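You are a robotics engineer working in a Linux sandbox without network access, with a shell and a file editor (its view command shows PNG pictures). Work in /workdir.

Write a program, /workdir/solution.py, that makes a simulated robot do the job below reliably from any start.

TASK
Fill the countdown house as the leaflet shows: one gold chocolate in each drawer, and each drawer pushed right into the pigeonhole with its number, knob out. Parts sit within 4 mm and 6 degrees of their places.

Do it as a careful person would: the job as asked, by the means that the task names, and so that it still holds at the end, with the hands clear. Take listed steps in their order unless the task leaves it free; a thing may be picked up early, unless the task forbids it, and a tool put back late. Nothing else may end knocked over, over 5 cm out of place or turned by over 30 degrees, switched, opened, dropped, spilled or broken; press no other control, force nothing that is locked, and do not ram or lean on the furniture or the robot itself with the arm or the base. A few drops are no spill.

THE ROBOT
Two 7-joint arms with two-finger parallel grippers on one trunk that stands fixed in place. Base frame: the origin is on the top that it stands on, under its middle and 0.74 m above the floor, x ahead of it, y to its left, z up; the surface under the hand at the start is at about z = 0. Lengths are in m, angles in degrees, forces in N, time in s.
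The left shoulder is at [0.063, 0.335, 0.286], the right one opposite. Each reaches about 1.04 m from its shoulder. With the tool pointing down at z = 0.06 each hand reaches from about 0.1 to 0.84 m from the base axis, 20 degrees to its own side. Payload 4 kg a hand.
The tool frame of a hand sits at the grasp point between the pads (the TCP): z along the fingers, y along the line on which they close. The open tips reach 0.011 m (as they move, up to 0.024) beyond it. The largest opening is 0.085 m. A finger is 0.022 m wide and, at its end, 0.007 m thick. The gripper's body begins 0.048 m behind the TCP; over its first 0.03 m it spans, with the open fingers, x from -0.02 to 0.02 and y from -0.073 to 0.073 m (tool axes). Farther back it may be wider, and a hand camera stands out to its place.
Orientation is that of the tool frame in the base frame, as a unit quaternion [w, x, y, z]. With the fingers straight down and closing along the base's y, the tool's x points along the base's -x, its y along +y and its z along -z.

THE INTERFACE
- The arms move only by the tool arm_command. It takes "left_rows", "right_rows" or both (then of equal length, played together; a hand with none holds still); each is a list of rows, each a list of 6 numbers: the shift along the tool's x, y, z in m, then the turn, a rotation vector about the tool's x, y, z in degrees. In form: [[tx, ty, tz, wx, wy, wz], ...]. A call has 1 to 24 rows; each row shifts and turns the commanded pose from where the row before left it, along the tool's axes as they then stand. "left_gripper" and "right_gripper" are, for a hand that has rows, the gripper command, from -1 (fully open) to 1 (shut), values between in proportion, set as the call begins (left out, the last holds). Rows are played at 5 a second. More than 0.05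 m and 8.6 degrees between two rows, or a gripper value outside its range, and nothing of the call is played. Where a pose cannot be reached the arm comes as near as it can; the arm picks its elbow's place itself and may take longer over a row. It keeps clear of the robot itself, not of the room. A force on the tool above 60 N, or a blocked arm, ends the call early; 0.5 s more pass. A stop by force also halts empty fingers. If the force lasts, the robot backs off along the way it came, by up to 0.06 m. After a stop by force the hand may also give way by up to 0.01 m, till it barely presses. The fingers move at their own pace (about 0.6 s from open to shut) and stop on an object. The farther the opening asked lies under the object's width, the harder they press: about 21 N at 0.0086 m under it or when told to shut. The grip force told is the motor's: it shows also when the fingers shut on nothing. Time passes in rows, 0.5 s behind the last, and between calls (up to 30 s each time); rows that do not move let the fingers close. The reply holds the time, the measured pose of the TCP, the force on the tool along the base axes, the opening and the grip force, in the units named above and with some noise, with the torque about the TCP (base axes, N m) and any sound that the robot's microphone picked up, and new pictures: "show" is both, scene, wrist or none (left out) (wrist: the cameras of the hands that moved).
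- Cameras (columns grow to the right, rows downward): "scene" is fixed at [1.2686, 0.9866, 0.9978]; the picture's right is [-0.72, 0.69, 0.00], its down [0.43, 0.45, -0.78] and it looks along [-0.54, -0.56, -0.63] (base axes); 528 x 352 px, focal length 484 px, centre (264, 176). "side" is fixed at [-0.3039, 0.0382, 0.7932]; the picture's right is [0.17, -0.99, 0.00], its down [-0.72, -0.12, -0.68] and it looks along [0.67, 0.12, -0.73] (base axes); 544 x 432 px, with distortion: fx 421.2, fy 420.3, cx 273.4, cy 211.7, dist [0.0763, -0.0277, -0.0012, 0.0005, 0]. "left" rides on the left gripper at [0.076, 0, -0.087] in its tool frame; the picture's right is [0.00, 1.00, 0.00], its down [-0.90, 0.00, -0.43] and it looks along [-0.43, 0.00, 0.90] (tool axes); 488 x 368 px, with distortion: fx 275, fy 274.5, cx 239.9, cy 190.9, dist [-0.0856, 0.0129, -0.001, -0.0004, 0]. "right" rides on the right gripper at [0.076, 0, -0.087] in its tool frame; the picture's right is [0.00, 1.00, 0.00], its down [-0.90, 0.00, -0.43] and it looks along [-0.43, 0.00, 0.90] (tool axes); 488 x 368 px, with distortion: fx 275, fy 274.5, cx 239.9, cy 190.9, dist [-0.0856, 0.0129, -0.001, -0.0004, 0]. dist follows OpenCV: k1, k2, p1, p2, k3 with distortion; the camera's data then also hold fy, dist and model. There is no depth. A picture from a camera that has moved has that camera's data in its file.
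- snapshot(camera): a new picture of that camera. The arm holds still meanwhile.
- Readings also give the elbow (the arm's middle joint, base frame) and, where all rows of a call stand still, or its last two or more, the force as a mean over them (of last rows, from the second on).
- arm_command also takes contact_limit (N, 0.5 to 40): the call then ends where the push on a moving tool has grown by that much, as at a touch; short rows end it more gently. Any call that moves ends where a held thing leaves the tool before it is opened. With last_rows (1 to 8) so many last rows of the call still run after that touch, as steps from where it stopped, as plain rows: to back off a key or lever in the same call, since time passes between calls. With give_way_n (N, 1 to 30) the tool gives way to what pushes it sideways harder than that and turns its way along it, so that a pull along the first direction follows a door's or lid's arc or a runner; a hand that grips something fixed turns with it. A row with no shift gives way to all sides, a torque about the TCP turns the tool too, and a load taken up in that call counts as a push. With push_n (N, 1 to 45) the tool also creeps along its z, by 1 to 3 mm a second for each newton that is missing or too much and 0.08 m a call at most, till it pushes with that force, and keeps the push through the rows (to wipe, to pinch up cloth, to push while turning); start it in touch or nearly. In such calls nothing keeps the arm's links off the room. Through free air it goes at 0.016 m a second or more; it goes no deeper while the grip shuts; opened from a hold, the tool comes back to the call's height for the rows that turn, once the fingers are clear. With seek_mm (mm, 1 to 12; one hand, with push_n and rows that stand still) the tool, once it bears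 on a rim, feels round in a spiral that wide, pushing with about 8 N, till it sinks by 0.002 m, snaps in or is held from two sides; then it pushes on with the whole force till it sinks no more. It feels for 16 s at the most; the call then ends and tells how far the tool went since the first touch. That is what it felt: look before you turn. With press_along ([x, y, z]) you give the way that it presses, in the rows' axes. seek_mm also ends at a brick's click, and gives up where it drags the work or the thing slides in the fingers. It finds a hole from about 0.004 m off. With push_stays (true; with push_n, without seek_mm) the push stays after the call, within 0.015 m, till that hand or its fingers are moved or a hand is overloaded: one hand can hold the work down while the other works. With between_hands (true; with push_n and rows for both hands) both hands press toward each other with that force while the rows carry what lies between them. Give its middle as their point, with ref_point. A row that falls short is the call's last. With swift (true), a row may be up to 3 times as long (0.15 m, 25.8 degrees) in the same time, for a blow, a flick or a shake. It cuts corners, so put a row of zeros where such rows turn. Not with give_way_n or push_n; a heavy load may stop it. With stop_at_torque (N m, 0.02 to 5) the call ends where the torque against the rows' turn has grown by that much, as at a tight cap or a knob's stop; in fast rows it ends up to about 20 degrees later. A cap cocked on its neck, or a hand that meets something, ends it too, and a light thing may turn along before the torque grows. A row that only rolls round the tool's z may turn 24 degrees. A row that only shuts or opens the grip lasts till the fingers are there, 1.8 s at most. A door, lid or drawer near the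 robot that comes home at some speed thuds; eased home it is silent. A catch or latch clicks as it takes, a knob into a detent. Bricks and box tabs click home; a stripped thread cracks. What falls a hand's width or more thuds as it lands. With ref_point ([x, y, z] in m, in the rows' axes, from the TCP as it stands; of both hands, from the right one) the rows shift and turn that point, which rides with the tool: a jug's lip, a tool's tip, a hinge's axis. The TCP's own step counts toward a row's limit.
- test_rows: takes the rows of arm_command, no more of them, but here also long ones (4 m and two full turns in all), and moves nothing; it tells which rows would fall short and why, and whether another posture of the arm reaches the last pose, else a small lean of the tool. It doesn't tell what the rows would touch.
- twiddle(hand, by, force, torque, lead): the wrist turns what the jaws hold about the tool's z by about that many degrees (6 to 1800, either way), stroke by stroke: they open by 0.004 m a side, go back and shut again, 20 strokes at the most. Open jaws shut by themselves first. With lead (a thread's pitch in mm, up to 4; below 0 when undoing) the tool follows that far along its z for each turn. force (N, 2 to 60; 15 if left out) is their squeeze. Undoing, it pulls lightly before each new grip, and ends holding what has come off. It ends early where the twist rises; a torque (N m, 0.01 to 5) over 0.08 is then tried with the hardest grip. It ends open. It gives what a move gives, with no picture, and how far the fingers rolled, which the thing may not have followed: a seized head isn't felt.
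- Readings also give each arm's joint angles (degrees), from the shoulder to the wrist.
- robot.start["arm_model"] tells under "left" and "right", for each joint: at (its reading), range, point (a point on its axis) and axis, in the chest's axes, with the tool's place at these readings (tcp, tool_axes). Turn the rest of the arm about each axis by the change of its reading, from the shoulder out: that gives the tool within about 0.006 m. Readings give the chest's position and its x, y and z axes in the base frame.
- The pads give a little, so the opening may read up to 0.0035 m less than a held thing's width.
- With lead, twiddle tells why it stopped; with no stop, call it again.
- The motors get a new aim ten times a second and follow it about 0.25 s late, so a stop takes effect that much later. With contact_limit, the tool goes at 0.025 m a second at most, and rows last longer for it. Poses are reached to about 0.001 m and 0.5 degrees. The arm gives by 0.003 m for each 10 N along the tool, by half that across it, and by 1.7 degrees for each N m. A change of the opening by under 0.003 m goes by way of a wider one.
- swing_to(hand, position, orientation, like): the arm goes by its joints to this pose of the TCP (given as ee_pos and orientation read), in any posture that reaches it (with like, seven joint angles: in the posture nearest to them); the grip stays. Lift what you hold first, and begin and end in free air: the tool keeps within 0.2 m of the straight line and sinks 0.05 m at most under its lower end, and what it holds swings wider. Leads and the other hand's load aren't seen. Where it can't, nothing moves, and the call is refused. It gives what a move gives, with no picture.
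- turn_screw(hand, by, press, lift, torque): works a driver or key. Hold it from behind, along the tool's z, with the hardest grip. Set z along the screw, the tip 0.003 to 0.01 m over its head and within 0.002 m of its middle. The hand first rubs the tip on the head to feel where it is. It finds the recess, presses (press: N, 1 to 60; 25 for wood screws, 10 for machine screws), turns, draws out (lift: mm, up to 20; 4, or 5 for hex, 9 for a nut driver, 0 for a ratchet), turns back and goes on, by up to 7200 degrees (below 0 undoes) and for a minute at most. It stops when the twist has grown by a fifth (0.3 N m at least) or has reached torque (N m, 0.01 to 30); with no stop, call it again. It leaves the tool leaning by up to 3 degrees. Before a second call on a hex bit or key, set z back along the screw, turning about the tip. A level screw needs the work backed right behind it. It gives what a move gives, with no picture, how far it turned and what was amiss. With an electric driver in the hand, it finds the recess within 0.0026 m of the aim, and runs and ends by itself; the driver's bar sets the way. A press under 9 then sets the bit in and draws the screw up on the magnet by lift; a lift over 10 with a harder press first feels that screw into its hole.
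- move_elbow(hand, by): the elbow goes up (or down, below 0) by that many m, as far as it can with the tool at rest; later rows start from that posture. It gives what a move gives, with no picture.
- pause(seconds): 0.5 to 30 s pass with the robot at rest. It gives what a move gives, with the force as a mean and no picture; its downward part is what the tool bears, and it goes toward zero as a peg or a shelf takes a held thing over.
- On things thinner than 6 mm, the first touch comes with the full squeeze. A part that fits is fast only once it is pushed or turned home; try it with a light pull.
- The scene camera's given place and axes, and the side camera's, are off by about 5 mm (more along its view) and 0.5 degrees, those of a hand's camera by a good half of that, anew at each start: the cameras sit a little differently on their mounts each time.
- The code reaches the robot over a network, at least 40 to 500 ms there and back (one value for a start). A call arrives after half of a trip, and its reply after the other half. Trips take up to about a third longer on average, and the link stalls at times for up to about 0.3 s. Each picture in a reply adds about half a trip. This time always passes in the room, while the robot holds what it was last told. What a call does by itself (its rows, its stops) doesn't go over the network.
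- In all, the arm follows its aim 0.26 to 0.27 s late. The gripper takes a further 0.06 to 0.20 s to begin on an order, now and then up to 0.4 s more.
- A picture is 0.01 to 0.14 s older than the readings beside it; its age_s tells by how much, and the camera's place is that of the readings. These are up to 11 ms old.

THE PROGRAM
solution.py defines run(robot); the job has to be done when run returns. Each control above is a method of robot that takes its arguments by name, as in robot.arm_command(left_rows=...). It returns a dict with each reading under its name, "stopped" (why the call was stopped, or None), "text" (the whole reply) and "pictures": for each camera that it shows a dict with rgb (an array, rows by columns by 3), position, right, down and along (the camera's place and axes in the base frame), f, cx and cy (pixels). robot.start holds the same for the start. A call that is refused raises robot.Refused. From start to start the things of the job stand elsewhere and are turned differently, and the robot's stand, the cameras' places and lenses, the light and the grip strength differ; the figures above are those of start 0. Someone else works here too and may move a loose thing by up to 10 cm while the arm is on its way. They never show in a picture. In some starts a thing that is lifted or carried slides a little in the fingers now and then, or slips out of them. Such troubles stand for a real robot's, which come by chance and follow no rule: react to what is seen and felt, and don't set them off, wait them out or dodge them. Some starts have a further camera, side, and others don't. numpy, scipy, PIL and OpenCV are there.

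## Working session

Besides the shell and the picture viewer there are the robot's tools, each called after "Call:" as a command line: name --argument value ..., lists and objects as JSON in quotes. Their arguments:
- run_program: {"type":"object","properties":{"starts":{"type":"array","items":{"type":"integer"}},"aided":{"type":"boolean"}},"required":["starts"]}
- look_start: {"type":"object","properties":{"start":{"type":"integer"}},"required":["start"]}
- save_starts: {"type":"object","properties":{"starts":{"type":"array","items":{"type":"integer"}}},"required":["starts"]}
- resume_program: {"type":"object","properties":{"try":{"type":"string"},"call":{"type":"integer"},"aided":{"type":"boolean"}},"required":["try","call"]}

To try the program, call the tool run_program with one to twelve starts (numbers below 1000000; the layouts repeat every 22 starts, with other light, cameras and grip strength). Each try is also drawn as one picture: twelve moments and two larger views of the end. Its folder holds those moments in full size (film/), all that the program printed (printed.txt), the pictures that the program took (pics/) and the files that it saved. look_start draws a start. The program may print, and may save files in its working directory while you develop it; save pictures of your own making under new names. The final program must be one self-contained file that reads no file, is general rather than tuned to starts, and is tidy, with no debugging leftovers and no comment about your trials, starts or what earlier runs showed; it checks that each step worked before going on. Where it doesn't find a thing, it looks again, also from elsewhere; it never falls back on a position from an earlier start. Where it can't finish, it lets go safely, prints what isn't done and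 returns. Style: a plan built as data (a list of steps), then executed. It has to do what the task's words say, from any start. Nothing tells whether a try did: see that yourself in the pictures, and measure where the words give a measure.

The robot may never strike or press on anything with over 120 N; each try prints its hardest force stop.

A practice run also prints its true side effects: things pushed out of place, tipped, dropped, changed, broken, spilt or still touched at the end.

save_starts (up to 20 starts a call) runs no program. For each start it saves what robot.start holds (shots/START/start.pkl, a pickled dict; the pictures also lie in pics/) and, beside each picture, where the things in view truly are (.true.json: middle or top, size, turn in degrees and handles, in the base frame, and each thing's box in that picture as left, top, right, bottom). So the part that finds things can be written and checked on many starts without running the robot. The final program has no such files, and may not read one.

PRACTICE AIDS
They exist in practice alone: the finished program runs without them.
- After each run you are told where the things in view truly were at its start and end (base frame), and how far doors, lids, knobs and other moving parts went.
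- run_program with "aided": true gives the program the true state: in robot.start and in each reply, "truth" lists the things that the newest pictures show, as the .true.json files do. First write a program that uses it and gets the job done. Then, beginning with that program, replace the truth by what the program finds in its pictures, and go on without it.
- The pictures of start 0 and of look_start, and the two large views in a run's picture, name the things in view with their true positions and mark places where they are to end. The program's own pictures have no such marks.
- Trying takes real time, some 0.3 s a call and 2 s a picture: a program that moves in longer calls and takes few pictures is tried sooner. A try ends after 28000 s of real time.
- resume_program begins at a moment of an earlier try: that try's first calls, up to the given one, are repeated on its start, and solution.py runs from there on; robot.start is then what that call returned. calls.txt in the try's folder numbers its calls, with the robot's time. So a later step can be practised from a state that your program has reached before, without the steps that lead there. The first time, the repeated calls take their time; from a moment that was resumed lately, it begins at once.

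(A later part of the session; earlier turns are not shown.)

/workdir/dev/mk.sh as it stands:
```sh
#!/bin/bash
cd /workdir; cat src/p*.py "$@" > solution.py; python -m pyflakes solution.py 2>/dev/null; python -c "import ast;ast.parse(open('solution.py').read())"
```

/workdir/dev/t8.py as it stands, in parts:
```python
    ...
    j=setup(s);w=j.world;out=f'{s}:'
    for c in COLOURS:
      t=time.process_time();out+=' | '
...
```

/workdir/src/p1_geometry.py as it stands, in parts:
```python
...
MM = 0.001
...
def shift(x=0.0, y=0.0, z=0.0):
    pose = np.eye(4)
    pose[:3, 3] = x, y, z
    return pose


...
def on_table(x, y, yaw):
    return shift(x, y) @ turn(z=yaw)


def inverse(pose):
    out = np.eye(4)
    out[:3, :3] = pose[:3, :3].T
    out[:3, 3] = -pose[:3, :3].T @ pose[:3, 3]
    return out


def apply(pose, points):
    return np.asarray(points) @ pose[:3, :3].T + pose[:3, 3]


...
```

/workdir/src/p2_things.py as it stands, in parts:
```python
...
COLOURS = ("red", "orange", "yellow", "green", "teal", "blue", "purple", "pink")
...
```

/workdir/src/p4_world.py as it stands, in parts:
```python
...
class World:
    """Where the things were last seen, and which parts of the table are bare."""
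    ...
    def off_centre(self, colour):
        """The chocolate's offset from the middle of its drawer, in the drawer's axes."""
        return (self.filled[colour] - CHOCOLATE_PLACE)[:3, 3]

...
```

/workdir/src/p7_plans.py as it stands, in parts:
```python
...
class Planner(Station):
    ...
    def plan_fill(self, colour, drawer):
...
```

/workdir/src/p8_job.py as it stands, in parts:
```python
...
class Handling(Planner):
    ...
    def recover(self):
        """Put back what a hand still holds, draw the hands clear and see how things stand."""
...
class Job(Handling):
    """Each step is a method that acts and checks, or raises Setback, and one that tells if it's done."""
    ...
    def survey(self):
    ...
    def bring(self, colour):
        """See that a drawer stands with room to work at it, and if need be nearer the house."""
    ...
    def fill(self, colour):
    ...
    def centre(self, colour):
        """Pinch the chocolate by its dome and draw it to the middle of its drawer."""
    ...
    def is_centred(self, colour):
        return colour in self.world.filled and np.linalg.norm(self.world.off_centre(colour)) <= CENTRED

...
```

```bash
cat /tmp/a.txt /tmp/b.txt; ps aux | grep t8.py | head
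```

```text
0: | Fl50/0/6 Cl14/6 Sl55/6 Pl17 21s | Fl50/0/6 Cr14/2 Sl55/6 Pl20 20s | Fl50/0/2 Cr14/2 Sl55/2 Pl20 33s | Cl26/10! Sl17/6! Pr17 11s | Fl50/0/2 Cr26/6 Sl55/2 Pl20 23s | Fl50/0/2 Cr14/2 Sl55/2 Pl20 11s | Fl50/0/2 Cr14/2 Sl55/2 Pl20 7s | Fl57/3/2! Fl57/2/2! Cr14/6 Sr17/2! Pr20 23s
1: | Fr50/1/6 Cr0/6 Sr35/6 Pr35 2s | Fr50/1/6 Cr0/6 Sr35/2 Pr35 1s | Fr50/0/2 Cr0/2 Sl55/2 Pl35 2s | Fr50/0/6 Cr0/6 Sl55/2 Pl35 1s | Cr0/6 Sl55/2 Pl35 0s | Fr50/0/2 Cr0/6 Sl55/2 Pl41 1s | Fr50/0/2 Cr0/6 Sl55/2 Pl41 1s | Fr50/0/2 Cr0/2 Sl55/2 Pl35 1s
2: | Fr50/0/6 Cr0/6 Sl35/2 Pl35 2s | Fr50/0/6 Cr0/6 Sl35/6 Pl35 1s | Cr0/6 Sl41/2 Pl35 1s | Fr50/0/6 Cr0/6 Sl55/2 Pl35 1s | Fr50/1/2 Cr0/2 Sr35/2 Pr35 9s | Fr50/1/2 Cr14/2 Sr41/2 Pr41 6s | Fr50/0/2 Cr0/6 Sl55/2 Pl41 1s | Fr50/0/2 Cr0/2 Sl55/2 Pl35 1s
3: | Cr0/6 Sr35/6 Pr35 2s | Fr50/0/6 Cr0/6 Sl55/2 Pl35 1s | Fr50/1/2 Cr0/6 Sl55/2 Pl35 1s | Fr50/0/6 Cr0/6 Sl55/2 Pl35 1s | Fl50/0/2 Cr0/2 Sl55/2 Pl35 3s | Fr50/0/2 Cr0/6 Sl55/2 Pl41 1s | Fr50/0/2 Cr0/6 Sl55/2 Pl41 1s | Fr50/0/2 Cr0/6 Sl55/2 Pl35 1s
4: | Cr14/6 Sr35/6 Pr35 13s | Fr50/0/2 Cr0/6 Sl35/6 Pl35 1s | Fr50/1/6 Cr0/2 Sl41/2 Pl35 1s | Fr57/2/6 Cr0/2 Sl41/2 Pl35 1s | Fr50/0/2 Cr0/2 Sl55/2 Pl35 2s | Fr50/0/2 Cr0/6 Sl55/2 Pl41 1s | Fr50/0/2 Cr0/6 Sl55/2 Pl41 1s | Fr50/0/2 Cr0/6 Sl55/2 Pl35 1s
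5: | Fr50/1/6 Cr0/6 Sr35/2 Pr35 2s | Fr50/1/6 Cr0/6 Sr35/2 Pr35 2s | Fr50/1/6 Cr14/2 Sr35/2 Pr35 9s | Fr57/2/6 Cr14/2 Sr35/2 Pr35 1s | Fl50/1/2 Cl0/2 Sl55/2 Pl35 2s | Fr50/0/2 Cr0/6 Sl55/2 Pl41 1s | Fr50/0/2 Cr0/6 Sl55/2 Pl41 1s | Fr50/1/2 Cr14/2 Sr35/2 Pr35 1s
6: | Fr50/1/6 Cr0/2 Sl41/2 Pl35 4s | Fr50/0/6 Cr0/6 Sl55/2 Pl35 1s | Fr50/1/6 Cr0/2 Sl55/2 Pl35 2s | Fr50/0/6 Cr0/6 Sl55/2 Pl35 1s | Fr50/0/2 Cr0/6 Sl55/2 Pl35 1s | Fr50/0/2 Cr0/2 Sl55/2 Pl41 1s | Fr50/0/2 Cr0/2 Sl55/2 Pl41 1s | Fr50/0/2 Cr14/2 Sl55/2 Pl35 1s
7: | Cr14/6 Sl47/6 Pl35 6s | Fr50/0/6 Cr0/6 Sl35/6 Pl35 2s | Cr0/6 Sl41/2 Pl35 1s | Fr50/0/6 Cr0/6 Sl55/2 Pl35 1s | Fr50/1/2 Cr0/2 Sr35/2 Pr35 12s | Fr50/0/2 Cr0/6 Sl55/2 Pl41 1s | Fr50/0/2 Cr0/2 Sl55/2 Pl41 1s | Fr50/0/2 Cr0/2 Sl55/2 Pl35 1s
8: | Fr50/1/6 Cr14/2 Sr35/6 Pr35 6s | Fr57/2/6 Cr0/6 Sl55/2 Pl35 1s | Fr50/0/2 Cr0/2 Sl55/2 Pl35 2s | Fr57/2/6 Cr0/6 Sl55/2 Pl35 1s | Cr26/6 Sl55/2 Pl35 4s | Fr50/0/2 Cr0/6 Sl55/2 Pl41 1s | Fr50/1/2 Cr0/6 Sl55/2 Pl41 1s | Fr57/2/2 Cr0/6 Sl55/2 Pl35 1s
9: | Fr50/0/6 Cr0/2 Sl55/6 Pl35 1s | Cl0/2 Sl47/6 Pl35 16s | Fr50/0/6 Cr0/2 Sl35/2 Pl35 4s | Fr50/0/2 Cr0/6 Sl55/2 Pl35 1s | Cl0/6 Sl55/2 Pl35 0s | Fr50/0/2 Cr0/6 Sl55/2 Pl41 1s | Fr50/0/2 Cr0/6 Sl55/2 Pl41 1s | Fr50/0/2 Cr0/6 Sl55/2 Pl35 1s
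10: | Fr50/0/6 Cr0/6 Sl55/2 Pl35 1s | Fr57/2/6 Cr0/6 Sl55/2 Pl35 1s | Fr50/1/6 Cr14/2 Sr41/2 Pr35 3s | Fr3/4/6 Cr14/2 Sr35/2 Pr35 3s | Fr50/0/2 Cr0/2 Sr55/2 Pr35 1s | Fr50/0/2 Cr0/6 Sl55/2 Pl41 1s | Fr50/1/2 Cr14/2 Sr41/2 Pr41 2s | Fr50/1/2 Cr14/2 Sr41/2 Pr35 2s
11: | Fr50/0/6 Cr0/6 Sr35/2 Pr35 1s | Fr50/0/6 Cr0/6 Sr35/2 Pr35 1s | Fr50/0/6 Cr0/6 Sr41/2 Pr35 1s | Fr50/0/6 Cr0/6 Sr41/2 Pr35 1s | Fr50/0/2 Cr0/6 Sr35/2 Pr35 1s | Fr50/0/2 Cr0/6 Sr41/2 Pr41 2s | Fr50/0/2 Cr0/6 Sr41/2 Pr41 1s | Fr50/0/2 Cr0/6 Sr41/2 Pr35 2s
12: | Fr50/0/6 Cr0/6 Sl55/6 Pl35 1s | Fr50/0/2 Cr0/2 Sr35/2 Pr35 1s | Fr50/0/6 Cr0/2 Sr41/2 Pr35 1s | Fr57/2/6 Cr0/6 Sl47/2 Pl35 1s | Cl0/6 Sl55/2 Pl35 0s | Fr50/0/2 Cr0/6 Sl55/2 Pl41 1s | Fr50/0/2 Cr0/6 Sl55/2 Pl41 1s | Fr50/0/2 Cr0/6 Sl55/2 Pl35 1s
13: | Fr50/0/6 Cl0/6 Sr41/6 Pr35 7s | Fr50/0/6 Cl0/6 Sr35/2 Pr35 10s | Fr50/0/2 Cl0/2 Sr47/2 Pr35 182s | Fr50/0/6 Cl0/6 Sr35/2 Pr35 16s | Fr50/0/2 Cr0/6 Sr55/2 Pr35 16s | Fr50/0/2 Cr0/6 Sr55/2 Pr41 116s | Fr50/0/2 Cr14/10 Sr47/2 Pr41 18s | Fr50/0/2 Cr14/6 Sr35/2 Pr35 9s
14: | Fr50/0/6 Cr0/6 Sl41/2 Pl35 1s | Fr50/0/6 Cr0/6 Sl55/6 Pl35 1s | Fr50/1/2 Cr14/2 Sr41/2 Pr35 5s | Fr50/0/6 Cr0/6 Sl55/2 Pl35 1s | Fr50/0/2 Cr0/6 Sl47/2 Pl35 1s | Fr50/1/2 Cr14/2 Sr41/2 Pr41 6s | Fr50/0/2 Cr0/2 Sl55/2 Pl41 1s | Fr50/0/2 Cr14/2 Sl55/2 Pl35 1s
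15: | Fr50/0/6 Cr0/6 Sl55/2 Pl35 1s | Fr50/0/6 Cr0/6 Sl55/2 Pl35 1s | Fr50/0/6 Cr0/6 Sl55/2 Pl35 1s | Fr50/0/6 Cr0/6 Sr35/2 Pr35 1s | Fr50/0/2 Cr14/2 Sr47/2 Pr35 4s | Fr50/0/2 Cr0/6 Sl55/2 Pl41 1s | Fr50/0/2 Cr0/6 Sl55/2 Pl41 1s | Fr50/0/2 Cr0/6 Sr35/2 Pr35 1s
agent     4447  0.0  0.0   4320  2692 ?        S    06:42   0:00 grep t8.py
```

```bash
cd /workdir/dev; export OMP_NUM_THREADS=1; timeout 550 python -m cProfile -o /tmp/prof t8.py 13; python -c "
import pstats;pstats.Stats('/tmp/prof').sort_stats('cumtime').print_stats(28)" | cut -c1-150 | tail -34; tail -n 6 /tmp/b.txt
```

```text
16: | Fl50/0/6 Cr14/2 Sl55/6 Pl17 24s | Fl50/0/6 Cr14/2 Sl55/2 Pl20 22s | Fl57/3/2! Cr0/6 Sr17/2! Pr20 26s | Fl50/2/2! Cr14/6 Sr20/2! Pr17 88s | Fl50/0/2 Cr26/6 Sl55/2 Pl20 34s | Fl50/0/2 Cr14/2 Sl55/2 Pl20 15s | Fl50/0/2! Cr14/10 Sr20/2! Pr20 56s | Fl50/2/2! Fl57/3/6! Cr0/2 Sr17/2! Pr20 43s
17: | Fr50/0/6 Cr0/6 Sl55/6 Pl35 1s | Fr50/0/6 Cr0/6 Sl35/6 Pl35 1s | Fr50/1/2 Cr0/6 Sl35/2 Pl35 1s | Fr50/0/6 Cr0/6 Sl55/2 Pl35 1s | Fr50/1/2 Cr0/2 Sr35/2 Pr35 9s | Fr50/0/2 Cr0/6 Sl55/2 Pl41 1s | Fr50/0/2 Cr0/2 Sl55/2 Pl41 1s | Fr50/0/2 Cr0/2 Sl55/2 Pl35 1s
18: | Fr50/0/6 Cr0/6 Sl55/6 Pl35 1s | Fr50/0/2 Cr0/6 Sl55/6 Pl35 1s | Fr50/1/6 Cr0/6 Sl35/2 Pl35 1s | Fr50/0/6 Cr0/6 Sl55/2 Pl35 1s | Fr50/0/2 Cr0/2 Sl55/2 Pl35 9s | Fr50/0/6 Cr0/6 Sl55/2 Pl41 1s | Fr50/0/2 Cr0/6 Sl55/2 Pl41 1s | Fr50/0/2 Cr0/6 Sl55/2 Pl35 1s
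19: | Cr0/6 Sl55/6 Pl35 22s | Fr50/0/2 Cr0/6 Sl55/6 Pl35 1s | Cr0/6 Sl55/2 Pl35 1s | Fr50/0/6 Cr0/6 Sl55/2 Pl35 1s | Cr0/6 Sl55/2 Pl35 0s | Fr50/0/2 Cr0/6 Sl55/2 Pl41 1s | Fr50/0/2 Cr0/2 Sl55/2 Pl41 1s | Fr50/0/2 Cr0/2 Sl55/2 Pl35 1s
20: | Fr50/0/6 Cr0/6 Sl55/2 Pl35 1s | Fr50/0/2 Cr0/6 Sl55/2 Pl35 1s | Fr50/0/6 Cr0/6 Sl55/2 Pl35 3s | Fr50/0/6 Cr0/6 Sl55/2 Pl35 1s | Fr50/0/2 Cr0/2 Sl55/2 Pl35 2s | Fr50/0/2 Cr0/6 Sl55/2 Pl41 1s | Fr50/0/2 Cr0/6 Sl55/2 Pl41 1s | Fr50/0/2 Cr0/6 Sl55/2 Pl35 1s
21: | Fr50/0/6 Cr0/6 Sl55/2 Pl35 1s | Fr50/0/6 Cr0/6 Sl55/2 Pl35 1s | Fr50/1/2 Cr14/2 Sl55/2 Pl35 4s | Fr50/0/6 Cr0/6 Sl55/2 Pl35 1s | Fr50/0/2 Cr0/2 Sl55/2 Pl35 5s | Fr50/0/2 Cr0/6 Sl55/2 Pl41 1s | Fr50/0/2 Cr0/2 Sl55/2 Pl41 1s | Fr50/0/2 Cr0/6 Sl55/2 Pl35 1sTraceback (most recent call last):
  File "<string>", line 2, in <module>
    import pstats;pstats.Stats('/tmp/prof').sort_stats('cumtime').print_stats(28)
                  ~~~~~~~~~~~~^^^^^^^^^^^^^
    self.init(arg)
    ~~~~~~~~~^^^^^
    self.load_stats(arg)
    ~~~~~~~~~~~~~~~^^^^^
    with open(arg, 'rb') as f:
         ~~~~^^^^^^^^^^^
FileNotFoundError: [Errno 2] No such file or directory: '/tmp/prof'
```

```bash
cd /workdir/dev; export OMP_NUM_THREADS=1; sed 's/for c in COLOURS:$/for c in COLOURS[:2]:/' t8.py > /tmp/t8b.py; timeout 550 python -m cProfile -o /tmp/prof /tmp/t8b.py 13 16; python -c "
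import pstats;pstats.Stats('/tmp/prof').sort_stats('cumtime').print_stats(28)" | cut -c1-150 | tail -30
```

```text
13: | Fr50/0/6 Cl0/6 Sr41/6 Pr35 12s | Fr50/0/6 Cl0/6 Sr35/2 Pr35 16s
16: | Fl50/0/6 Cr14/2 Sl55/6 Pl17 35s | Fl50/0/6 Cr14/2 Sl55/2 Pl20 31s
    393/1    0.005    0.000  100.880  100.880 {built-in method builtins.exec}
        1    0.002    0.002  100.880  100.880 /tmp/t8b.py:1(<module>)
       20    0.000    0.000   93.865    4.693 /workdir/src/p7_plans.py:111(planned)
       14    0.004    0.000   90.671    6.477 /workdir/src/p7_plans.py:206(plan_fill)
       34    0.001    0.000   90.529    2.663 /workdir/src/p7_plans.py:150(first)
     2151    0.011    0.000   90.527    0.042 /workdir/src/p7_plans.py:153(<genexpr>)
     2117    0.082    0.000   90.332    0.043 /workdir/src/p7_plans.py:126(rehearse)
        8    0.000    0.000   62.759    7.845 /tmp/t8b.py:26(<lambda>)
        8    0.000    0.000   62.758    7.845 /workdir/src/p7_plans.py:249(plan_staging)
       12    0.000    0.000   61.124    5.094 /workdir/src/p7_plans.py:228(effort)
     2998    0.003    0.000   55.049    0.018 {built-in method builtins.next}
      274    0.002    0.000   51.831    0.189 /workdir/src/p6_station.py:31(posture_through)
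      309    0.016    0.000   51.828    0.168 /workdir/src/p6_station.py:34(<genexpr>)
     2048    0.423    0.000   41.693    0.020 /workdir/src/p5_arms.py:127(follow)
    76986    6.257    0.000   40.042    0.001 /workdir/src/p5_arms.py:83(reach)
    10311    0.126    0.000   34.461    0.003 /workdir/src/p5_arms.py:34(gap)
88011/69619    0.048    0.000   31.435    0.000 {built-in method builtins.all}
        4    0.000    0.000   30.750    7.688 /tmp/t8b.py:29(<lambda>)
     7977    0.032    0.000   26.991    0.003 /workdir/src/p7_plans.py:145(<genexpr>)
        8    0.000    0.000   26.483    3.310 /workdir/src/p7_plans.py:259(<genexpr>)
    24026    4.999    0.000   25.232    0.001 /workdir/src/p1_geometry.py:148(gap)
    12359    0.356    0.000   17.638    0.001 /workdir/src/p1_geometry.py:103(between)
  1777736   16.364    0.000   16.364    0.000 {method 'reduce' of 'numpy.ufunc' objects}
   263094    4.252    0.000   15.170    0.000 /workdir/src/p1_geometry.py:69(turn_between)
   197915    1.147    0.000   14.011    0.000 /workdir/src/p1_geometry.py:79(blend)
     5965    0.065    0.000   13.214    0.002 /workdir/src/p5_arms.py:109(postures)
   315799    0.156    0.000   13.116    0.000 {method 'max' of 'numpy.ndarray' objects}
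```

```bash
cd /workdir/dev; cat >> debug.py <<'E'
def _true_offset(colour):
    d = [t for t in _T if t['name'].startswith(colour) and 'drawer' in t['name']]
    if not d: return None
    T = on_table(*d[0]['centre'][:2], d[0]['yaw']) @ shift(y=-.0195, z=d[0]['centre'][2] - 0.021)
    o = [(apply(inverse(T), t['centre']) * 1000 - (0, 28.5, 0), t['tilt']) for t in _T if 'choc' in t['name']]
    return [x for x in o if np.abs(x[0][:2]).max() < 20]
E
cat > e8.py <<'E'

def run(robot):
    job = Job(robot); w = job.world; job.survey()
    targets = [[(10, 0)], [(0, 13)], [(0, -13)], [(-9, 0)], [(4, 0), (0, 9)], [(0, 5), (7, 0)], [(0, 7), (-10, 0)], [(-5, 0), (0, -13)]]
    for c, ts in zip(COLOURS, targets):
        try:
            if not job.plan_fill(c, w.poses[c]): job.bring(c)
            job.staged[c] = w.poses[c]
            job.fill(c); print(c, 'fill', _true_offset(c))
            for t in ts:
                w.off_centre = lambda _: -np.r_[t, 0] * MM
                job.centre(c); del w.off_centre
            print('   moved', ts, _true_offset(c), w.off_centre(c) * 1000)
            for _ in range(4):
                if job.is_centred(c): break
                job.staged[c] = w.poses[c]
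                job.centre(c); print('   centred', _true_offset(c), w.off_centre(c) * 1000)
        except (Setback, KeyError) as e:
            print(c, 'SETBACK', e); w.__dict__.pop('off_centre', None); job.recover()
E
./mk.sh dev/debug.py dev/e8.py
```

```text
(no output)
```

Call:
run_program --starts '[1,6]' --aided true

```text
start 1: the program crashed; ended at 165 s after 62 calls; force stops 0; side effects: none; picture: runs/014_start1/film.png
truly, at the start (base frame, m): countdown house middle [0.224, -0.126, 0.109], turned 128.0 degrees; red little drawer middle [0.569, -0.312, 0.021], turned 138.0 degrees; gold chocolate middle [0.316, 0.136, 0.015], turned 125.0 degrees; orange little drawer middle [0.616, -0.12, 0.021], turned 132.0 degrees; gold chocolate middle [0.285, 0.18, 0.015], turned 165.0 degrees; yellow little drawer middle [0.454, -0.072, 0.021], turned 137.0 degrees; gold chocolate middle [0.253, 0.224, 0.015], turned -155.0 degrees; green little drawer middle [0.778, -0.282, 0.021], turned 131.0 degrees; gold chocolate middle [0.222, 0.268, 0.015], turned -115.0 degrees; teal little drawer middle [0.483, -0.17, 0.021], turned 134.0 degrees; gold chocolate middle [0.27, 0.103, 0.015], turned -75.0 degrees; blue little drawer middle [0.534, -0.241, 0.021], turned 127.0 degrees; gold chocolate middle [0.239, 0.147, 0.015], turned -35.0 degrees; purple little drawer middle [0.684, -0.18, 0.021], turned 127.0 degrees; gold chocolate middle [0.208, 0.191, 0.015], turned 5.0 degrees; pink little drawer middle [0.697, -0.393, 0.021], turned 114.0 degrees
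truly, at the end (base frame, m): countdown house middle [0.224, -0.126, 0.109], turned 128.0 degrees; red little drawer middle [0.569, -0.312, 0.021], turned 138.0 degrees; gold chocolate middle [0.609, -0.125, 0.015], turned 122.0 degrees; orange little drawer middle [0.617, -0.12, 0.021], turned 133.0 degrees; gold chocolate middle [0.285, 0.18, 0.015], turned 165.0 degrees; yellow little drawer middle [0.454, -0.072, 0.021], turned 137.0 degrees; gold chocolate middle [0.253, 0.224, 0.015], turned -155.0 degrees; green little drawer middle [0.778, -0.282, 0.021], turned 131.0 degrees; gold chocolate middle [0.222, 0.268, 0.015], turned -115.0 degrees; teal little drawer middle [0.483, -0.17, 0.021], turned 134.0 degrees; gold chocolate middle [0.269, 0.133, 0.015], turned -80.0 degrees; blue little drawer middle [0.534, -0.241, 0.021], turned 127.0 degrees; gold chocolate middle [0.239, 0.147, 0.015], turned -35.0 degrees; purple little drawer middle [0.684, -0.18, 0.021], turned 127.0 degrees; gold chocolate middle [0.208, 0.191, 0.015], turned 5.0 degrees; pink little drawer middle [0.697, -0.393, 0.021], turned 114.0 degrees
red SETBACK chocolate 8 is no longer where it was
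orange fill [(array([ 1.8,  0.3, 15. ]), 0)]
Traceback (most recent call last):
  File "solution.py", line 2094, in run
    job.centre(c); del w.off_centre
    ~~~~~~~~~~^^^
  File "solution.py", line 1884, in centre
    self.reach_out(hand, grip, way, posture)
    ~~~~~~~~~~~~~~^^^^^^^^^^^^^^^^^^^^^^^^^^
  File "solution.py", line 1695, in reach_out
    return self.look(hand)
           ~~~~~~~~~^^^^^^
  File "solution.py", line 1254, in look
    view = hand.view()
  File "solution.py", line 2053, in _view
    _pk.dump(d, open(f'p{_N[0]:03d}.pkl', 'wb')); _log('  view', _N[0], self.side); _N[0] += 1
    ~~~~~~~~^^^^^^^^^^^^^^^^^^^^^^^^^^^^^^^^^^^^
AttributeError: Can't get local object 'run.<locals>.<lambda>'

start 6: the program crashed; ended at 175 s after 60 calls; force stops 0; side effects: none; picture: runs/014_start6/film.png
truly, at the start (base frame, m): countdown house middle [0.242, -0.154, 0.109], turned 140.0 degrees; red little drawer middle [0.453, -0.306, 0.021], turned 176.0 degrees; gold chocolate middle [0.294, 0.161, 0.015], turned 147.0 degrees; orange little drawer middle [0.591, -0.146, 0.021], turned 129.0 degrees; gold chocolate middle [0.249, 0.19, 0.015], turned -173.0 degrees; yellow little drawer middle [0.434, -0.17, 0.021], turned 143.0 degrees; gold chocolate middle [0.204, 0.22, 0.015], turned -133.0 degrees; green little drawer middle [0.745, -0.26, 0.021], turned 115.0 degrees; gold chocolate middle [0.159, 0.25, 0.015], turned -93.0 degrees; teal little drawer middle [0.517, -0.035, 0.021], turned 107.0 degrees; gold chocolate middle [0.263, 0.114, 0.015], turned -53.0 degrees; blue little drawer middle [0.554, -0.255, 0.021], turned 137.0 degrees; gold chocolate middle [0.218, 0.143, 0.015], turned -13.0 degrees; purple little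 drawer middle [0.686, -0.201, 0.021], turned 130.0 degrees; gold chocolate middle [0.173, 0.173, 0.015], turned 27.0 degrees; pink little drawer middle [0.597, -0.47, 0.021], turned 126.0 degrees
truly, at the end (base frame, m): countdown house middle [0.242, -0.154, 0.109], turned 140.0 degrees; red little drawer middle [0.452, -0.306, 0.021], turned 176.0 degrees; gold chocolate middle [0.294, 0.161, 0.015], turned 147.0 degrees; orange little drawer middle [0.591, -0.146, 0.021], turned 129.0 degrees; gold chocolate middle [0.249, 0.19, 0.015], turned -173.0 degrees; yellow little drawer middle [0.434, -0.17, 0.021], turned 143.0 degrees; gold chocolate middle [0.204, 0.22, 0.015], turned -133.0 degrees; green little drawer middle [0.745, -0.26, 0.021], turned 115.0 degrees; gold chocolate middle [0.159, 0.25, 0.015], turned -93.0 degrees; teal little drawer middle [0.517, -0.035, 0.021], turned 107.0 degrees; gold chocolate middle [0.449, -0.315, 0.015], turned -50.0 degrees; blue little drawer middle [0.554, -0.255, 0.021], turned 137.0 degrees; gold chocolate middle [0.218, 0.143, 0.015], turned -13.0 degrees; purple little drawer middle [0.686, -0.201, 0.021], turned 130.0 degrees; gold chocolate middle [0.173, 0.173, 0.015], turned 27.0 degrees; pink little drawer middle [0.597, -0.47, 0.021], turned 126.0 degrees
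red fill [(array([ 2.4,  0.2, 15. ]), 0)]
Traceback (most recent call last):
  File "solution.py", line 2094, in run
    job.centre(c); del w.off_centre
    ~~~~~~~~~~^^^
  File "solution.py", line 1884, in centre
    self.reach_out(hand, grip, way, posture)
    ~~~~~~~~~~~~~~^^^^^^^^^^^^^^^^^^^^^^^^^^
  File "solution.py", line 1695, in reach_out
    return self.look(hand)
           ~~~~~~~~~^^^^^^
  File "solution.py", line 1254, in look
    view = hand.view()
  File "solution.py", line 2053, in _view
    _pk.dump(d, open(f'p{_N[0]:03d}.pkl', 'wb')); _log('  view', _N[0], self.side); _N[0] += 1
    ~~~~~~~~^^^^^^^^^^^^^^^^^^^^^^^^^^^^^^^^^^^^
AttributeError: Can't get local object 'run.<locals>.<lambda>'
```

```bash
cd /workdir/dev; cat > e8.py <<'E'

_FAKE = [None]; _real = World.off_centre
World.off_centre = lambda self, c: _real(self, c) if _FAKE[0] is None else _FAKE[0]
def run(robot):
    job = Job(robot); w = job.world; job.survey()
    targets = [[(10, 0)], [(0, 13)], [(0, -13)], [(-9, 0)], [(4, 0), (0, 9)], [(0, 5), (7, 0)], [(0, 7), (-10, 0)], [(-5, 0), (0, -13)]]
    for c, ts in zip(COLOURS, targets):
      for _ in range(2):
        try:
            if c not in w.filled:
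                if not job.plan_fill(c, w.poses[c]): job.bring(c)
                job.staged[c] = w.poses[c]
                job.fill(c); print(c, 'fill', _true_offset(c))
            for t in ts:
                _FAKE[0] = -np.r_[t, 0] * MM; job.staged[c] = w.poses[c]
                job.centre(c); _FAKE[0] = None
            print('   moved', ts, _true_offset(c), w.off_centre(c) * 1000)
            for _ in range(4):
                if job.is_centred(c): break
                job.staged[c] = w.poses[c]
                job.centre(c); print('   centred', _true_offset(c), w.off_centre(c) * 1000)
            break
        except (Setback, KeyError) as e:
            print(c, 'SETBACK', e); _FAKE[0] = None; job.recover()
E
./mk.sh dev/debug.py dev/e8.py
```

```text
(no output)
```

Call:
run_program --starts '[1,6]' --aided true

```text
start 1: the program ran to its end; ended at 785 s after 398 calls; force stops 0; side effects: none; picture: runs/015_start1/film.png
truly, at the start (base frame, m): countdown house middle [0.224, -0.126, 0.109], turned 128.0 degrees; red little drawer middle [0.569, -0.312, 0.021], turned 138.0 degrees; gold chocolate middle [0.316, 0.136, 0.015], turned 125.0 degrees; orange little drawer middle [0.616, -0.12, 0.021], turned 132.0 degrees; gold chocolate middle [0.285, 0.18, 0.015], turned 165.0 degrees; yellow little drawer middle [0.454, -0.072, 0.021], turned 137.0 degrees; gold chocolate middle [0.253, 0.224, 0.015], turned -155.0 degrees; green little drawer middle [0.778, -0.282, 0.021], turned 131.0 degrees; gold chocolate middle [0.222, 0.268, 0.015], turned -115.0 degrees; teal little drawer middle [0.483, -0.17, 0.021], turned 134.0 degrees; gold chocolate middle [0.27, 0.103, 0.015], turned -75.0 degrees; blue little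 drawer middle [0.534, -0.241, 0.021], turned 127.0 degrees; gold chocolate middle [0.239, 0.147, 0.015], turned -35.0 degrees; purple little drawer middle [0.684, -0.18, 0.021], turned 127.0 degrees; gold chocolate middle [0.208, 0.191, 0.015], turned 5.0 degrees; pink little drawer middle [0.697, -0.393, 0.021], turned 114.0 degrees
truly, at the end (base frame, m): countdown house middle [0.224, -0.126, 0.109], turned 128.0 degrees; red little drawer middle [0.569, -0.314, 0.021], turned 137.0 degrees; gold chocolate middle [0.608, -0.126, 0.015], turned 123.0 degrees; orange little drawer middle [0.616, -0.12, 0.021], turned 133.0 degrees; gold chocolate middle [0.451, -0.077, 0.015], turned 165.0 degrees; yellow little drawer middle [0.455, -0.072, 0.021], turned 138.0 degrees; gold chocolate middle [0.479, -0.176, 0.015], turned -155.0 degrees; green little drawer middle [0.782, -0.278, 0.021], turned 130.0 degrees; gold chocolate middle [0.683, -0.185, 0.015], turned -116.0 degrees; teal little drawer middle [0.486, -0.17, 0.021], turned 134.0 degrees; gold chocolate middle [0.563, -0.319, 0.015], turned -69.0 degrees; blue little drawer middle [0.536, -0.238, 0.021], turned 128.0 degrees; gold chocolate middle [0.775, -0.284, 0.015], turned -40.0 degrees; purple little drawer middle [0.689, -0.179, 0.021], turned 125.0 degrees; gold chocolate middle [0.528, -0.243, 0.015], turned 11.0 degrees; pink little drawer middle [0.696, -0.392, 0.021], turned 113.0 degrees
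red fill [(array([ 1. ,  0.2, 15. ]), 0)]
   moved [(10, 0)] [(array([ 8.8, -0.8, 15. ]), 0)] [ 9. -1.  0.]
   centred [(array([ 4.5, -0.7, 15. ]), 0)] [ 5.  -0.5  0. ]
   centred [(array([ 1. , -1.3, 15. ]), 0)] [ 1. -2.  0.]
orange fill [(array([-0.4, -0.5, 15. ]), 0)]
   moved [(0, 13)] [(array([ 1.1,  0.9, 15. ]), 0)] [ 1.   0.5 -0. ]
yellow fill [(array([ 0.5,  0.9, 15. ]), 0)]
   moved [(0, -13)] [(array([-0.4, -2.6, 15. ]), 0)] [ 0.  -2.5  0. ]
green fill [(array([ 1.6, -1.1, 15. ]), 0)]
   moved [(-9, 0)] [(array([-3.6, -0.8, 15. ]), 0)] [-4. -1. -0.]
   centred [(array([-0.1,  0.2, 15. ]), 0)] [-0.5 -0.  -0. ]
teal fill [(array([-0.1, -0.5, 15. ]), 0)]
   moved [(4, 0), (0, 9)] [(array([ 0.5,  0.2, 15. ]), 0)] [-0.5  0.  -0. ]
blue fill [(array([ 3.3, -1.5, 15. ]), 0)]
   moved [(0, 5), (7, 0)] [(array([ 5.5, -0.6, 15. ]), 0)] [ 6. -0. -0.]
   centred [(array([ 1. ,  0.4, 15. ]), 0)] [ 1.  0. -0.]
purple fill [(array([ 1.6, -0.2, 15. ]), 0)]
   moved [(0, 7), (-10, 0)] [(array([-4.1, -1.1, 15. ]), 0)] [-4. -1. -0.]
   centred [(array([-1.5, -0.6, 15. ]), 0)] [-2. -1. -0.]
pink SETBACK the right hand fell short
pink fill []
   moved [(-5, 0), (0, -13)] [] [0.  0.5 0. ]

start 6: the program ran to its end; ended at 935 s after 458 calls; force stops 0; side effects: none; picture: runs/015_start6/film.png
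truly, at the start (base frame, m): countdown house middle [0.242, -0.154, 0.109], turned 140.0 degrees; red little drawer middle [0.453, -0.306, 0.021], turned 176.0 degrees; gold chocolate middle [0.294, 0.161, 0.015], turned 147.0 degrees; orange little drawer middle [0.591, -0.146, 0.021], turned 129.0 degrees; gold chocolate middle [0.249, 0.19, 0.015], turned -173.0 degrees; yellow little drawer middle [0.434, -0.17, 0.021], turned 143.0 degrees; gold chocolate middle [0.204, 0.22, 0.015], turned -133.0 degrees; green little drawer middle [0.745, -0.26, 0.021], turned 115.0 degrees; gold chocolate middle [0.159, 0.25, 0.015], turned -93.0 degrees; teal little drawer middle [0.517, -0.035, 0.021], turned 107.0 degrees; gold chocolate middle [0.263, 0.114, 0.015], turned -53.0 degrees; blue little drawer middle [0.554, -0.255, 0.021], turned 137.0 degrees; gold chocolate middle [0.218, 0.143, 0.015], turned -13.0 degrees; purple little drawer middle [0.686, -0.201, 0.021], turned 130.0 degrees; gold chocolate middle [0.173, 0.173, 0.015], turned 27.0 degrees; pink little drawer middle [0.597, -0.47, 0.021], turned 126.0 degrees
truly, at the end (base frame, m): countdown house middle [0.242, -0.154, 0.109], turned 140.0 degrees; red little drawer middle [0.455, -0.297, 0.021], turned -179.0 degrees; gold chocolate middle [0.584, -0.153, 0.015], turned 147.0 degrees; orange little drawer middle [0.591, -0.147, 0.021], turned 129.0 degrees; gold chocolate middle [0.74, -0.264, 0.015], turned 179.0 degrees; yellow little drawer middle [0.435, -0.172, 0.021], turned 143.0 degrees; gold chocolate middle [0.511, -0.039, 0.015], turned -136.0 degrees; green little drawer middle [0.748, -0.26, 0.021], turned 116.0 degrees; gold chocolate middle [0.586, -0.477, 0.015], turned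 -95.0 degrees; teal little drawer middle [0.521, -0.036, 0.021], turned 106.0 degrees; gold chocolate middle [0.454, -0.306, 0.015], turned -42.0 degrees; blue little drawer middle [0.554, -0.254, 0.021], turned 138.0 degrees; gold chocolate middle [0.432, -0.179, 0.015], turned -10.0 degrees; purple little drawer middle [0.689, -0.203, 0.021], turned 127.0 degrees; gold chocolate middle [0.548, -0.26, 0.015], turned 23.0 degrees; pink little drawer middle [0.592, -0.47, 0.021], turned 130.0 degrees
red fill [(array([ 3.4, -0.7, 15. ]), 0)]
   moved [(10, 0)] [(array([10.4, -0.3, 15. ]), 0)] [10.  0.  0.]
   centred [(array([ 6.5,  0.4, 15. ]), 0)] [7.5 0.5 0. ]
   centred [(array([ 7.1, -3.1, 15. ]), 0)] [ 8. -3.  0.]
   centred [(array([ 1.2, -0. , 15. ]), 0)] [1. 0. 0.]
orange fill [(array([-0.3,  0.2, 15. ]), 0)]
   moved [(0, 13)] [(array([-0.3,  0.2, 15. ]), 0)] [-0.5  0.  -0. ]
yellow fill [(array([-2.8,  2.7, 15. ]), 0)]
   moved [(0, -13)] [(array([-2.8,  2.7, 15. ]), 0)] [-3.  3.  0.]
   centred [(array([-1.8, -1.6, 15. ]), 0)] [-1.5 -2.   0. ]
green fill [(array([-0.4, -0.1, 15. ]), 0)]
   moved [(-9, 0)] [(array([-6.9, -0.2, 15. ]), 0)] [-6. -0.  0.]
   centred [(array([-0.1, -0.1, 15. ]), 0)] [-1. -0.  0.]
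teal fill [(array([ 3.4, -0.6, 15. ]), 0)]
   moved [(4, 0), (0, 9)] [(array([ 7.8,  0.2, 15. ]), 0)] [7.5 1.  0. ]
   centred [(array([ 4.7,  0.1, 15. ]), 0)] [4.7 0.3 0. ]
   centred [(array([-0.1,  1.4, 15. ]), 0)] [0. 1. 0.]
blue fill [(array([-0.4, -1.2, 15. ]), 0)]
   moved [(0, 5), (7, 0)] [(array([ 0.4, -0.5, 15. ]), 0)] [1. 0. 0.]
purple fill []
   moved [(0, 7), (-10, 0)] [] [-3.  7. -0.]
   centred [] [-1.  7. -0.]
   centred [] [-1.  7. -0.]
   centred [] [-2.5  1.  -0. ]
pink fill [(array([-3.7,  0.6, 15. ]), 0)]
   moved [(-5, 0), (0, -13)] [(array([-1.5,  0.1, 15. ]), 0)] [-1.  0.  0.]
```

```bash
cd /workdir && ls && wc -l src/*.py && cat dev/mk.sh && ls runs
```

```text
dev
pics
runs
shots
solution.py
src
start0
  180 src/p1_geometry.py
  219 src/p2_things.py
  427 src/p3_vision.py
  131 src/p4_world.py
  234 src/p5_arms.py
  112 src/p6_station.py
  309 src/p7_plans.py
  366 src/p8_job.py
   58 src/p9_run.py
 2036 total
#!/bin/bash
cd /workdir; cat src/p*.py "$@" > solution.py; python -m pyflakes solution.py 2>/dev/null; python -c "import ast;ast.parse(open('solution.py').read())"
003_start1
004_start1
005_start13
006_start1
006_start16
007_start1
008_start1
009_start1
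010_start1
011_start2
011_start6
012_start2
012_start7
012_start9
013_start1
013_start13
013_start2
013_start3
013_start4
013_start6
014_start1
014_start6
015_start1
015_start6
```

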